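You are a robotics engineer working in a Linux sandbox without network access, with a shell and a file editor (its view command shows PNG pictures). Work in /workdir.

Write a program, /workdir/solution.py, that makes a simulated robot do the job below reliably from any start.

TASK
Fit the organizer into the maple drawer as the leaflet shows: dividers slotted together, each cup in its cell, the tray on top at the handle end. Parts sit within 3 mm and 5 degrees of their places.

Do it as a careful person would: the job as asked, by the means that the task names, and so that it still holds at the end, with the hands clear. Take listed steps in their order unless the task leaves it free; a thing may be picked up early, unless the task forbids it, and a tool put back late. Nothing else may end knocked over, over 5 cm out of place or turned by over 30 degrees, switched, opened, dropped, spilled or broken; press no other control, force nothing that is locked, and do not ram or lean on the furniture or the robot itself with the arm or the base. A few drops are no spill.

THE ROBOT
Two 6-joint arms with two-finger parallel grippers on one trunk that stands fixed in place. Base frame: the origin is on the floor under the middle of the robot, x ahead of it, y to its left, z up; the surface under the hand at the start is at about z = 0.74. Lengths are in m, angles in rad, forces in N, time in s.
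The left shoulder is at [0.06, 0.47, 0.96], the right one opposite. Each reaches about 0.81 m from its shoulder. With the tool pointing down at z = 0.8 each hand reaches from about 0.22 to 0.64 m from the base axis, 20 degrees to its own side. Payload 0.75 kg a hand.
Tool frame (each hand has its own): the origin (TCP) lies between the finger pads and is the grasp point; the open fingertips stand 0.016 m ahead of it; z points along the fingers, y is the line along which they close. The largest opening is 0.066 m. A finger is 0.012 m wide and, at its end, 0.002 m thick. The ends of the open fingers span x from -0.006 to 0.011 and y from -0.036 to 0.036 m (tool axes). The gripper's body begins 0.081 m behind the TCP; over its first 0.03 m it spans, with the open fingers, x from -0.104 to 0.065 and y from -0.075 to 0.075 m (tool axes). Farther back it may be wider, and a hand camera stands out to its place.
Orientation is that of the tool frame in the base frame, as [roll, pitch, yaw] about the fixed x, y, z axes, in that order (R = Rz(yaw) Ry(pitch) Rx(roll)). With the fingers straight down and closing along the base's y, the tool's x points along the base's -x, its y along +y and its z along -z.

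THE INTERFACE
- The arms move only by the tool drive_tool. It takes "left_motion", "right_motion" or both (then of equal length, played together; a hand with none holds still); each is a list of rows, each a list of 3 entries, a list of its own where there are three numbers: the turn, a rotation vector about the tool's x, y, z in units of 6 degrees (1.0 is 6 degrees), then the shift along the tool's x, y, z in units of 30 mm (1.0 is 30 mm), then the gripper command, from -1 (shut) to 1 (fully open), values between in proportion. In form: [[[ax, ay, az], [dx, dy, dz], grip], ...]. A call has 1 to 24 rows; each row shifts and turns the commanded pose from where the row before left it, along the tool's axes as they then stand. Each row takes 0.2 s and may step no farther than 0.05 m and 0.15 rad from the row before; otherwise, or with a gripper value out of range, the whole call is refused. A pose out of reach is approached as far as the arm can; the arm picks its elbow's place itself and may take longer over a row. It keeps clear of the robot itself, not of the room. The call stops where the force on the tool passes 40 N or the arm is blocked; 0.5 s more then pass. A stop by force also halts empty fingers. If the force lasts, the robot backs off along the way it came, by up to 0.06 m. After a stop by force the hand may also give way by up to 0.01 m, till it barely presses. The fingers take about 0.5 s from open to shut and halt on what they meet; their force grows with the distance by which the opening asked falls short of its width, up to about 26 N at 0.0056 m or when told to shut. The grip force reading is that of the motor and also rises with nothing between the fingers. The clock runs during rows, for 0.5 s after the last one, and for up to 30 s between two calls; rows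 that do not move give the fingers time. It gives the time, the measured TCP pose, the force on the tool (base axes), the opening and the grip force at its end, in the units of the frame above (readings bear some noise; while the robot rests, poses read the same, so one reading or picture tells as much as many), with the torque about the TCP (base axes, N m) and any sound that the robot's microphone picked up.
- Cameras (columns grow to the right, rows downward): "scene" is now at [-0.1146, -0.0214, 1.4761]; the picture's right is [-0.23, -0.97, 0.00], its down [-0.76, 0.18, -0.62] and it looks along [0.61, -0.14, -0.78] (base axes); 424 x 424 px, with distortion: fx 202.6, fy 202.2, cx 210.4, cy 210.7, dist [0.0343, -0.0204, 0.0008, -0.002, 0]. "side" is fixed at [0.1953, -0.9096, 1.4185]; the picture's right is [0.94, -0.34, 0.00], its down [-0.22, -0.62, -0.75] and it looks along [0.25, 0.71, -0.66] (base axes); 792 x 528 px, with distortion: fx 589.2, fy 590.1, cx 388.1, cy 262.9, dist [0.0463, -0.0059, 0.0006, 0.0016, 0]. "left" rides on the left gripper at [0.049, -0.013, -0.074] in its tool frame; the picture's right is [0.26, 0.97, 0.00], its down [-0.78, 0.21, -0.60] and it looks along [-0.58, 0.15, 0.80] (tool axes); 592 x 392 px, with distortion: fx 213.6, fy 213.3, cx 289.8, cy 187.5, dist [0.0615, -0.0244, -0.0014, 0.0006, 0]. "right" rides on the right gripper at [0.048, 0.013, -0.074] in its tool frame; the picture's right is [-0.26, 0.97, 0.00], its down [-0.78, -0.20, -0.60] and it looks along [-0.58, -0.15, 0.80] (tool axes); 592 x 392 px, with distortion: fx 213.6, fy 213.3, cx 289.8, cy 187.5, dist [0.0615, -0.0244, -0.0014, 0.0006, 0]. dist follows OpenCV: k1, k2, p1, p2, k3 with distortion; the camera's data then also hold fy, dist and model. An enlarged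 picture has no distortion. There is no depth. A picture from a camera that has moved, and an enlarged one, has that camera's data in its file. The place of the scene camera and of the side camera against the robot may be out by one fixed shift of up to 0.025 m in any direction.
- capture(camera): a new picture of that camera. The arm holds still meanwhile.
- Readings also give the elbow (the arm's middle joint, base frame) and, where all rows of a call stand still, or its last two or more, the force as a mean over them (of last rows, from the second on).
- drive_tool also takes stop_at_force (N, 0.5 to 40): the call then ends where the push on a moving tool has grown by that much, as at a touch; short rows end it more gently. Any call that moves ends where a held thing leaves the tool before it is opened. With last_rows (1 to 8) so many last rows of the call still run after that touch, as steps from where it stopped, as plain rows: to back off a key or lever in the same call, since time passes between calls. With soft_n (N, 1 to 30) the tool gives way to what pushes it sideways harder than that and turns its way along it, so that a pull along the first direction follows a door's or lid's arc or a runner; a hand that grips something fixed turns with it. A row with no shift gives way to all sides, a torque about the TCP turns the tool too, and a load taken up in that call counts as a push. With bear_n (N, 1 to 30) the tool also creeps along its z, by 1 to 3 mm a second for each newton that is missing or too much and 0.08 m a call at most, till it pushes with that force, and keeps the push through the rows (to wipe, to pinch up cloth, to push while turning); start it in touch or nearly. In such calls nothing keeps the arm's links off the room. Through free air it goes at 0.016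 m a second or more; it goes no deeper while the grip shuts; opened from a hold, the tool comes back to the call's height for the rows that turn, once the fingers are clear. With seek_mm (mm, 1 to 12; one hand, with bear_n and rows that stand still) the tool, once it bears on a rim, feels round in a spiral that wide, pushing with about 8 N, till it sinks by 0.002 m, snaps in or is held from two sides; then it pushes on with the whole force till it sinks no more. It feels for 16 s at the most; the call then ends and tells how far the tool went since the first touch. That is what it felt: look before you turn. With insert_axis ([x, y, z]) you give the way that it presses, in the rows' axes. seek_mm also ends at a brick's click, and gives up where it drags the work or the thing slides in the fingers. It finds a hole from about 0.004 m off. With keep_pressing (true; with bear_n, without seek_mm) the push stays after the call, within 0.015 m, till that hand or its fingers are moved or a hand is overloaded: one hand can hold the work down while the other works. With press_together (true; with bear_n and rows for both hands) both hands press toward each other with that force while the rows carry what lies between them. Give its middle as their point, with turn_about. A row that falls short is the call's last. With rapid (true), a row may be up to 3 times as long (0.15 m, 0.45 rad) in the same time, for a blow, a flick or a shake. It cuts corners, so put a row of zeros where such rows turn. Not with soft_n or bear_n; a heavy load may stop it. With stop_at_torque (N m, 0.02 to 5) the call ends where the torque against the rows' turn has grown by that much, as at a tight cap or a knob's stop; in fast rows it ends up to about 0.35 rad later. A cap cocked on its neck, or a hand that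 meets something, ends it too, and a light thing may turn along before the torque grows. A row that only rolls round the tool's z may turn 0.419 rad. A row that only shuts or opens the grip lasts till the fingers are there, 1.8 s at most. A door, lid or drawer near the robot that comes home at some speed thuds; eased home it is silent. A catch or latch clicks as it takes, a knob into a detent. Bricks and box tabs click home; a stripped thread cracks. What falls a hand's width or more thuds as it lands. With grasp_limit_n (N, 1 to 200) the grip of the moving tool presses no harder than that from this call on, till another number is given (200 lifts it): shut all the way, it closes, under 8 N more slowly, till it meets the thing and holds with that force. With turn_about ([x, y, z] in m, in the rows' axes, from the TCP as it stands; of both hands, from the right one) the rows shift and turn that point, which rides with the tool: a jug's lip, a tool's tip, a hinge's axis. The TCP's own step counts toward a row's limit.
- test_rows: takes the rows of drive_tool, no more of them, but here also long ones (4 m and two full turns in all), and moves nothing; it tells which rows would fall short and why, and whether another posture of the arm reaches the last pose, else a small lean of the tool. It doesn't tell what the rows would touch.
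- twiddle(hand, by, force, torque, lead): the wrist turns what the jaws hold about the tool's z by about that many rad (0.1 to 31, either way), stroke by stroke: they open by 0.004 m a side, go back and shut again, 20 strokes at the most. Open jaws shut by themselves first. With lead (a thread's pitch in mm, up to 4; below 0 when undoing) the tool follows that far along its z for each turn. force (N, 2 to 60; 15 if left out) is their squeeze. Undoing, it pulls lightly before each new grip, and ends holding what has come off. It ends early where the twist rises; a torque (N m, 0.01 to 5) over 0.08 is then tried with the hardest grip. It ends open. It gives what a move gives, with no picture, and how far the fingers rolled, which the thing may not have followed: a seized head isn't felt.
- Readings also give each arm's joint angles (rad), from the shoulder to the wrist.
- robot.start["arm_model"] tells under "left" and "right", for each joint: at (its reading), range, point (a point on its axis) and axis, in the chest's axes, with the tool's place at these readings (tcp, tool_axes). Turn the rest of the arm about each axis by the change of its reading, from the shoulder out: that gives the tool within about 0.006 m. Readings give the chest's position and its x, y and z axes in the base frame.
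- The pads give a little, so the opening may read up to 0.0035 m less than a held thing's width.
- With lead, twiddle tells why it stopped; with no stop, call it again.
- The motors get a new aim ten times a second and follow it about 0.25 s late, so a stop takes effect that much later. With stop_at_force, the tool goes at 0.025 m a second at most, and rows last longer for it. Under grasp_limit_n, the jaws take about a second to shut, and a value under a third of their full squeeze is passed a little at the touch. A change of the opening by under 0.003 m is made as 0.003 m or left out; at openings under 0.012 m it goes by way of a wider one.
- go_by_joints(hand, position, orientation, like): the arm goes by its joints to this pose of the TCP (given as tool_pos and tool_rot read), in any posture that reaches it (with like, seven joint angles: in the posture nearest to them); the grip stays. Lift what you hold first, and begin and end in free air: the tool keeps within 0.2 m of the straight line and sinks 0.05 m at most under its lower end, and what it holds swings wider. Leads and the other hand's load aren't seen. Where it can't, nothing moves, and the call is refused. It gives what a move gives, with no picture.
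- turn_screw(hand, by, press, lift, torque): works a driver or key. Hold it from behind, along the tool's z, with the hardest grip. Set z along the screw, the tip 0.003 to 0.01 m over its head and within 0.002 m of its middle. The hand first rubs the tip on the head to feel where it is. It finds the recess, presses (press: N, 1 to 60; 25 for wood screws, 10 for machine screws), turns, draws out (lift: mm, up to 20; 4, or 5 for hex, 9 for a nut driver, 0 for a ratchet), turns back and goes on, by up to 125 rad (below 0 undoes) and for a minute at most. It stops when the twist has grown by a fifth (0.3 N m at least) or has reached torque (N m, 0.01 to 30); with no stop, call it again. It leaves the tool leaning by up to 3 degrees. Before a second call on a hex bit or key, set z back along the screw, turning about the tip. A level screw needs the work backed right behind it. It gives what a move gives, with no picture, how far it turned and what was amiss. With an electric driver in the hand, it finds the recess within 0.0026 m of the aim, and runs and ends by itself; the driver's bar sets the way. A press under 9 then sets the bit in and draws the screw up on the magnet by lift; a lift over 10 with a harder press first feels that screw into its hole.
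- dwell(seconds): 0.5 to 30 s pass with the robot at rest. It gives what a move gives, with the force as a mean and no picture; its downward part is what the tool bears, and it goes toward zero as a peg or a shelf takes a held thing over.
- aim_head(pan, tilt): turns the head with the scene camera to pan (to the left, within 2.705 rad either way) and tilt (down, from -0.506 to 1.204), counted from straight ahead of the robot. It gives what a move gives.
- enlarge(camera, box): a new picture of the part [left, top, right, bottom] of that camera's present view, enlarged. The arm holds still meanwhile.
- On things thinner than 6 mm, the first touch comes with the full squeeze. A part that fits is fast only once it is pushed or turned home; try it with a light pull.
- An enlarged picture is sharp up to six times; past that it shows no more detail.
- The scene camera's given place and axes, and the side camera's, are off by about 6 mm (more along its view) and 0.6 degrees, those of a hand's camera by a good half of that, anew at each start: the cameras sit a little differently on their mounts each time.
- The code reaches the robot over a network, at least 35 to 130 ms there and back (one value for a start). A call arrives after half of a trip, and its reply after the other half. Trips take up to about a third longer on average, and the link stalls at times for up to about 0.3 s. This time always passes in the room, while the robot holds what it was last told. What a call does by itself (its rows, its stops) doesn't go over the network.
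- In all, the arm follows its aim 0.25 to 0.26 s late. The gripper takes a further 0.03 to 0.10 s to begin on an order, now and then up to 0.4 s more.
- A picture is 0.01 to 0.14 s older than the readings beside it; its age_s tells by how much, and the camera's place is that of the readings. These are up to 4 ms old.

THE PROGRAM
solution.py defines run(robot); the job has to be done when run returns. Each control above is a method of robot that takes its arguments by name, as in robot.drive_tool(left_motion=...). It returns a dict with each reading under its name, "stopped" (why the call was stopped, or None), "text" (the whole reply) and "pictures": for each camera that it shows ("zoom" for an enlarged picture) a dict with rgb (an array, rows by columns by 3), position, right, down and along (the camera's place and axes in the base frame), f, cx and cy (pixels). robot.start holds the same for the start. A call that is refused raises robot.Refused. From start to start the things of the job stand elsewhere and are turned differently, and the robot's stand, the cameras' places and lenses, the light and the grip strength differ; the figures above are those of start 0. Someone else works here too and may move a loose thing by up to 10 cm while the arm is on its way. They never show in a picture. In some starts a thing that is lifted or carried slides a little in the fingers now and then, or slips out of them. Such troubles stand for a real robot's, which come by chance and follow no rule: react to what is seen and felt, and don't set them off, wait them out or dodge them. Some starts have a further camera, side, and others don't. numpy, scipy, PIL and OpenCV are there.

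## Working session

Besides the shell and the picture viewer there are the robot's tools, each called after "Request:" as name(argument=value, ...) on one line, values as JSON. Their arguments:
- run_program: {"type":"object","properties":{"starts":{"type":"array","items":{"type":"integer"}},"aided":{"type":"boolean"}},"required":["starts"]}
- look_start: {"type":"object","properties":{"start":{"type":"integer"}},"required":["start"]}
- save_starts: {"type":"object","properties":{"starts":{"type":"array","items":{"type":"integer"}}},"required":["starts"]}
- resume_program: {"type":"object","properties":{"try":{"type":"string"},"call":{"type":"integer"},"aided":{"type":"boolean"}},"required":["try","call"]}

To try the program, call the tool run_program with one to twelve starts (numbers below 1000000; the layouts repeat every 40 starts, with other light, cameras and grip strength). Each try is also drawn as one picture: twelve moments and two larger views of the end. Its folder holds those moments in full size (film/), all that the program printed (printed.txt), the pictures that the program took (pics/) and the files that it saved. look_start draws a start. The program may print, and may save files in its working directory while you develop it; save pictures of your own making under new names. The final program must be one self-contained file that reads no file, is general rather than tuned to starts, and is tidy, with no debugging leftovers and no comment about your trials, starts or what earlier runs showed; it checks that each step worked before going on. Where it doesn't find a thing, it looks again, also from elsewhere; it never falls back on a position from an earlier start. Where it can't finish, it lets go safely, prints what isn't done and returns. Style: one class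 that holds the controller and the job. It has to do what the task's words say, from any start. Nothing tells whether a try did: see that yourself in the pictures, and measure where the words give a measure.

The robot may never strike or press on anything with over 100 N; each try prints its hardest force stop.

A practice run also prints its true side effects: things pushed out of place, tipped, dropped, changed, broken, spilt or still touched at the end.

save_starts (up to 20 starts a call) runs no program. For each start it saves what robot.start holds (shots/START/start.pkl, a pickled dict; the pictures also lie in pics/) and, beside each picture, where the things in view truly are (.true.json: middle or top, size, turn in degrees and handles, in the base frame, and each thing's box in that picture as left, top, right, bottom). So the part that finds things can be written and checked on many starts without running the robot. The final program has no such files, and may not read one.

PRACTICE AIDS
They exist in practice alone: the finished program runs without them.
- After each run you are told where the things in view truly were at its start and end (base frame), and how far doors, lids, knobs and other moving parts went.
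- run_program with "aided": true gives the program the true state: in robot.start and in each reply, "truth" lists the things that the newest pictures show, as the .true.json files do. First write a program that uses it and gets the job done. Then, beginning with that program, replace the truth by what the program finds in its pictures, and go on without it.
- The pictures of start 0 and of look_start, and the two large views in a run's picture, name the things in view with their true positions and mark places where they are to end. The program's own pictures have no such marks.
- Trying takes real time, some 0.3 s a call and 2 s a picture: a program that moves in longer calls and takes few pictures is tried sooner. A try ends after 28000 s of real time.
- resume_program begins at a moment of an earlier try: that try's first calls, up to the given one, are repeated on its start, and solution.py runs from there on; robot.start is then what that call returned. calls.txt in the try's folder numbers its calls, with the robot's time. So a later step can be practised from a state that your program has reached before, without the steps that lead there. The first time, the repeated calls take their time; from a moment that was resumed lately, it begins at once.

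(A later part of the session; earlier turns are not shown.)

View /workdir/runs/036_start273/film.png

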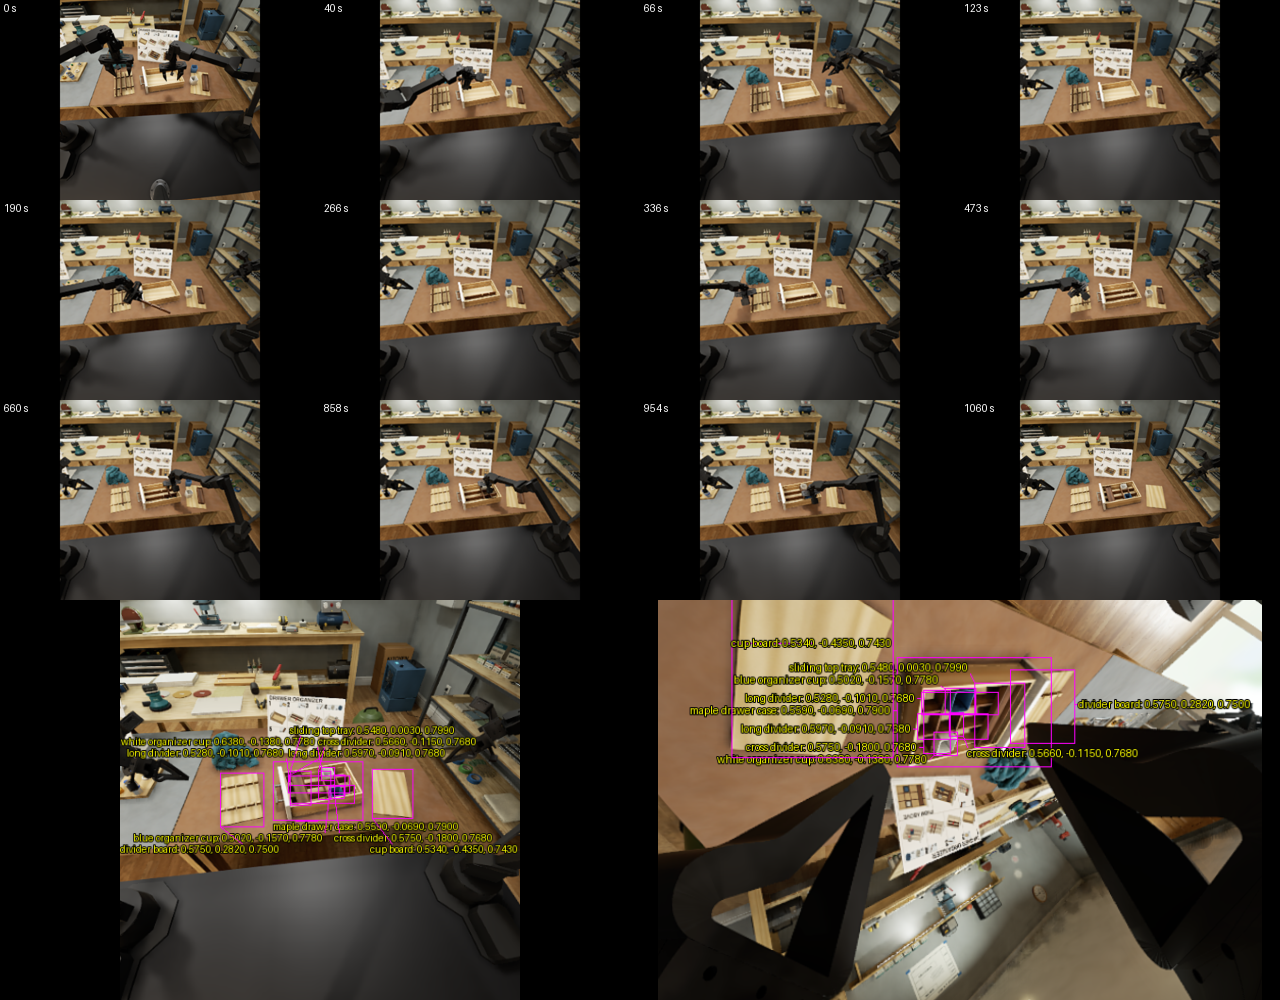

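```bash
cd /workdir; python - <<'EOF'
import glob,os,cv2,numpy as np
ims=[]
for s in range(268,280):
    fs=sorted(glob.glob(f'runs/036_start{s}/pics/*.png'),key=lambda f:int(os.path.basename(f).split('_')[0]))
    im=cv2.imread(fs[-3]); im=cv2.resize(im,(440,440),interpolation=cv2.INTER_AREA)
    cv2.putText(im,str(s),(8,26),0,.9,(0,255,255),2); ims.append(im)
cv2.imwrite('v/end36.png',np.vstack([np.hstack(ims[i:i+4]) for i in (0,4,8)]))
EOF
md5sum solution.py runs/036_start268/solution.py final_v3.py; grep -n "#" solution.py | grep -i "start [0-9]\|trial\|debug\|run [0-9]\|todo" ; grep -n "print(" solution.py; grep -n "^class \|^def run" solution.py; head -c 600 runs/036_start273/calls.txt
```

```text
128d8c3c97781e46e3215c2332145f57  solution.py
128d8c3c97781e46e3215c2332145f57  runs/036_start268/solution.py
128d8c3c97781e46e3215c2332145f57  final_v3.py
1776:                print(f"{name}: {trouble}")
1786:        print("Not done: " + ", ".join(self.undone()) if self.undone() else "Every part is in its place.")
759:class Fitter:
1789:def run(robot):
1 1.5 s aim_head
2 1.6 s capture
3 5.0 s drive_tool
4 9.7 s drive_tool
5 9.8 s enlarge
6 9.9 s enlarge
7 9.9 s enlarge
8 23.1 s drive_tool
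9 25.0 s drive_tool
10 25.1 s enlarge
11 25.5 s capture
12 29.6 s drive_tool
13 29.8 s capture
14 35.0 s drive_tool
15 35.0 s capture
16 40.0 s drive_tool
17 40.1 s capture
18 45.7 s drive_tool
19 47.5 s drive_tool
20 47.6 s capture
21 52.6 s drive_tool
22 52.7 s capture
23 58.3 s drive_tool
24 60.3 s drive_tool
25 60.4 s capture
26 65.6 s drive_tool
27 65.7 s capture
28 68.8 s drive_tool
29 68.9 s capture
30 74.4 s drive_tool
31 78.0 s drive_tool
32 78.1 s
```

View /workdir/v/end36.png

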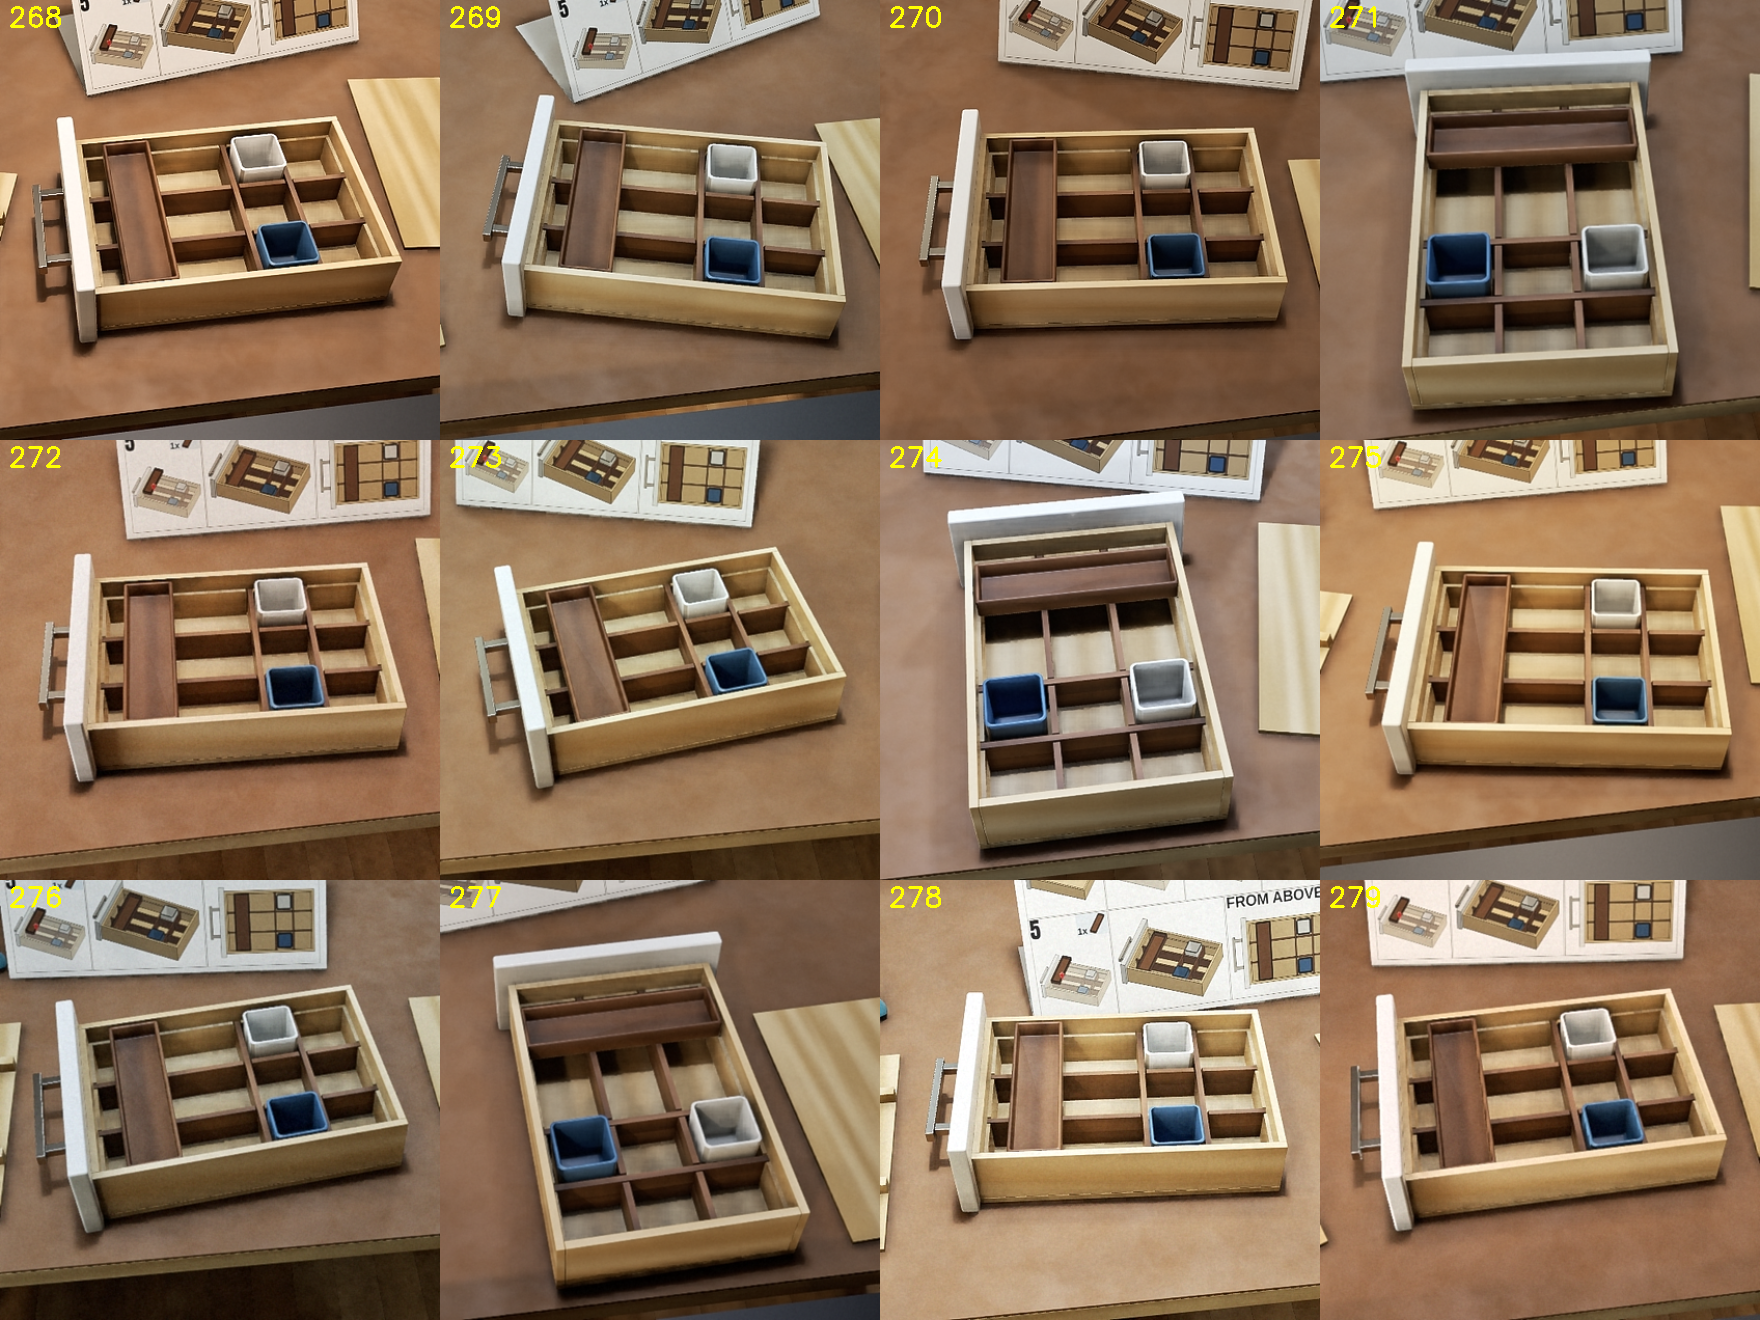

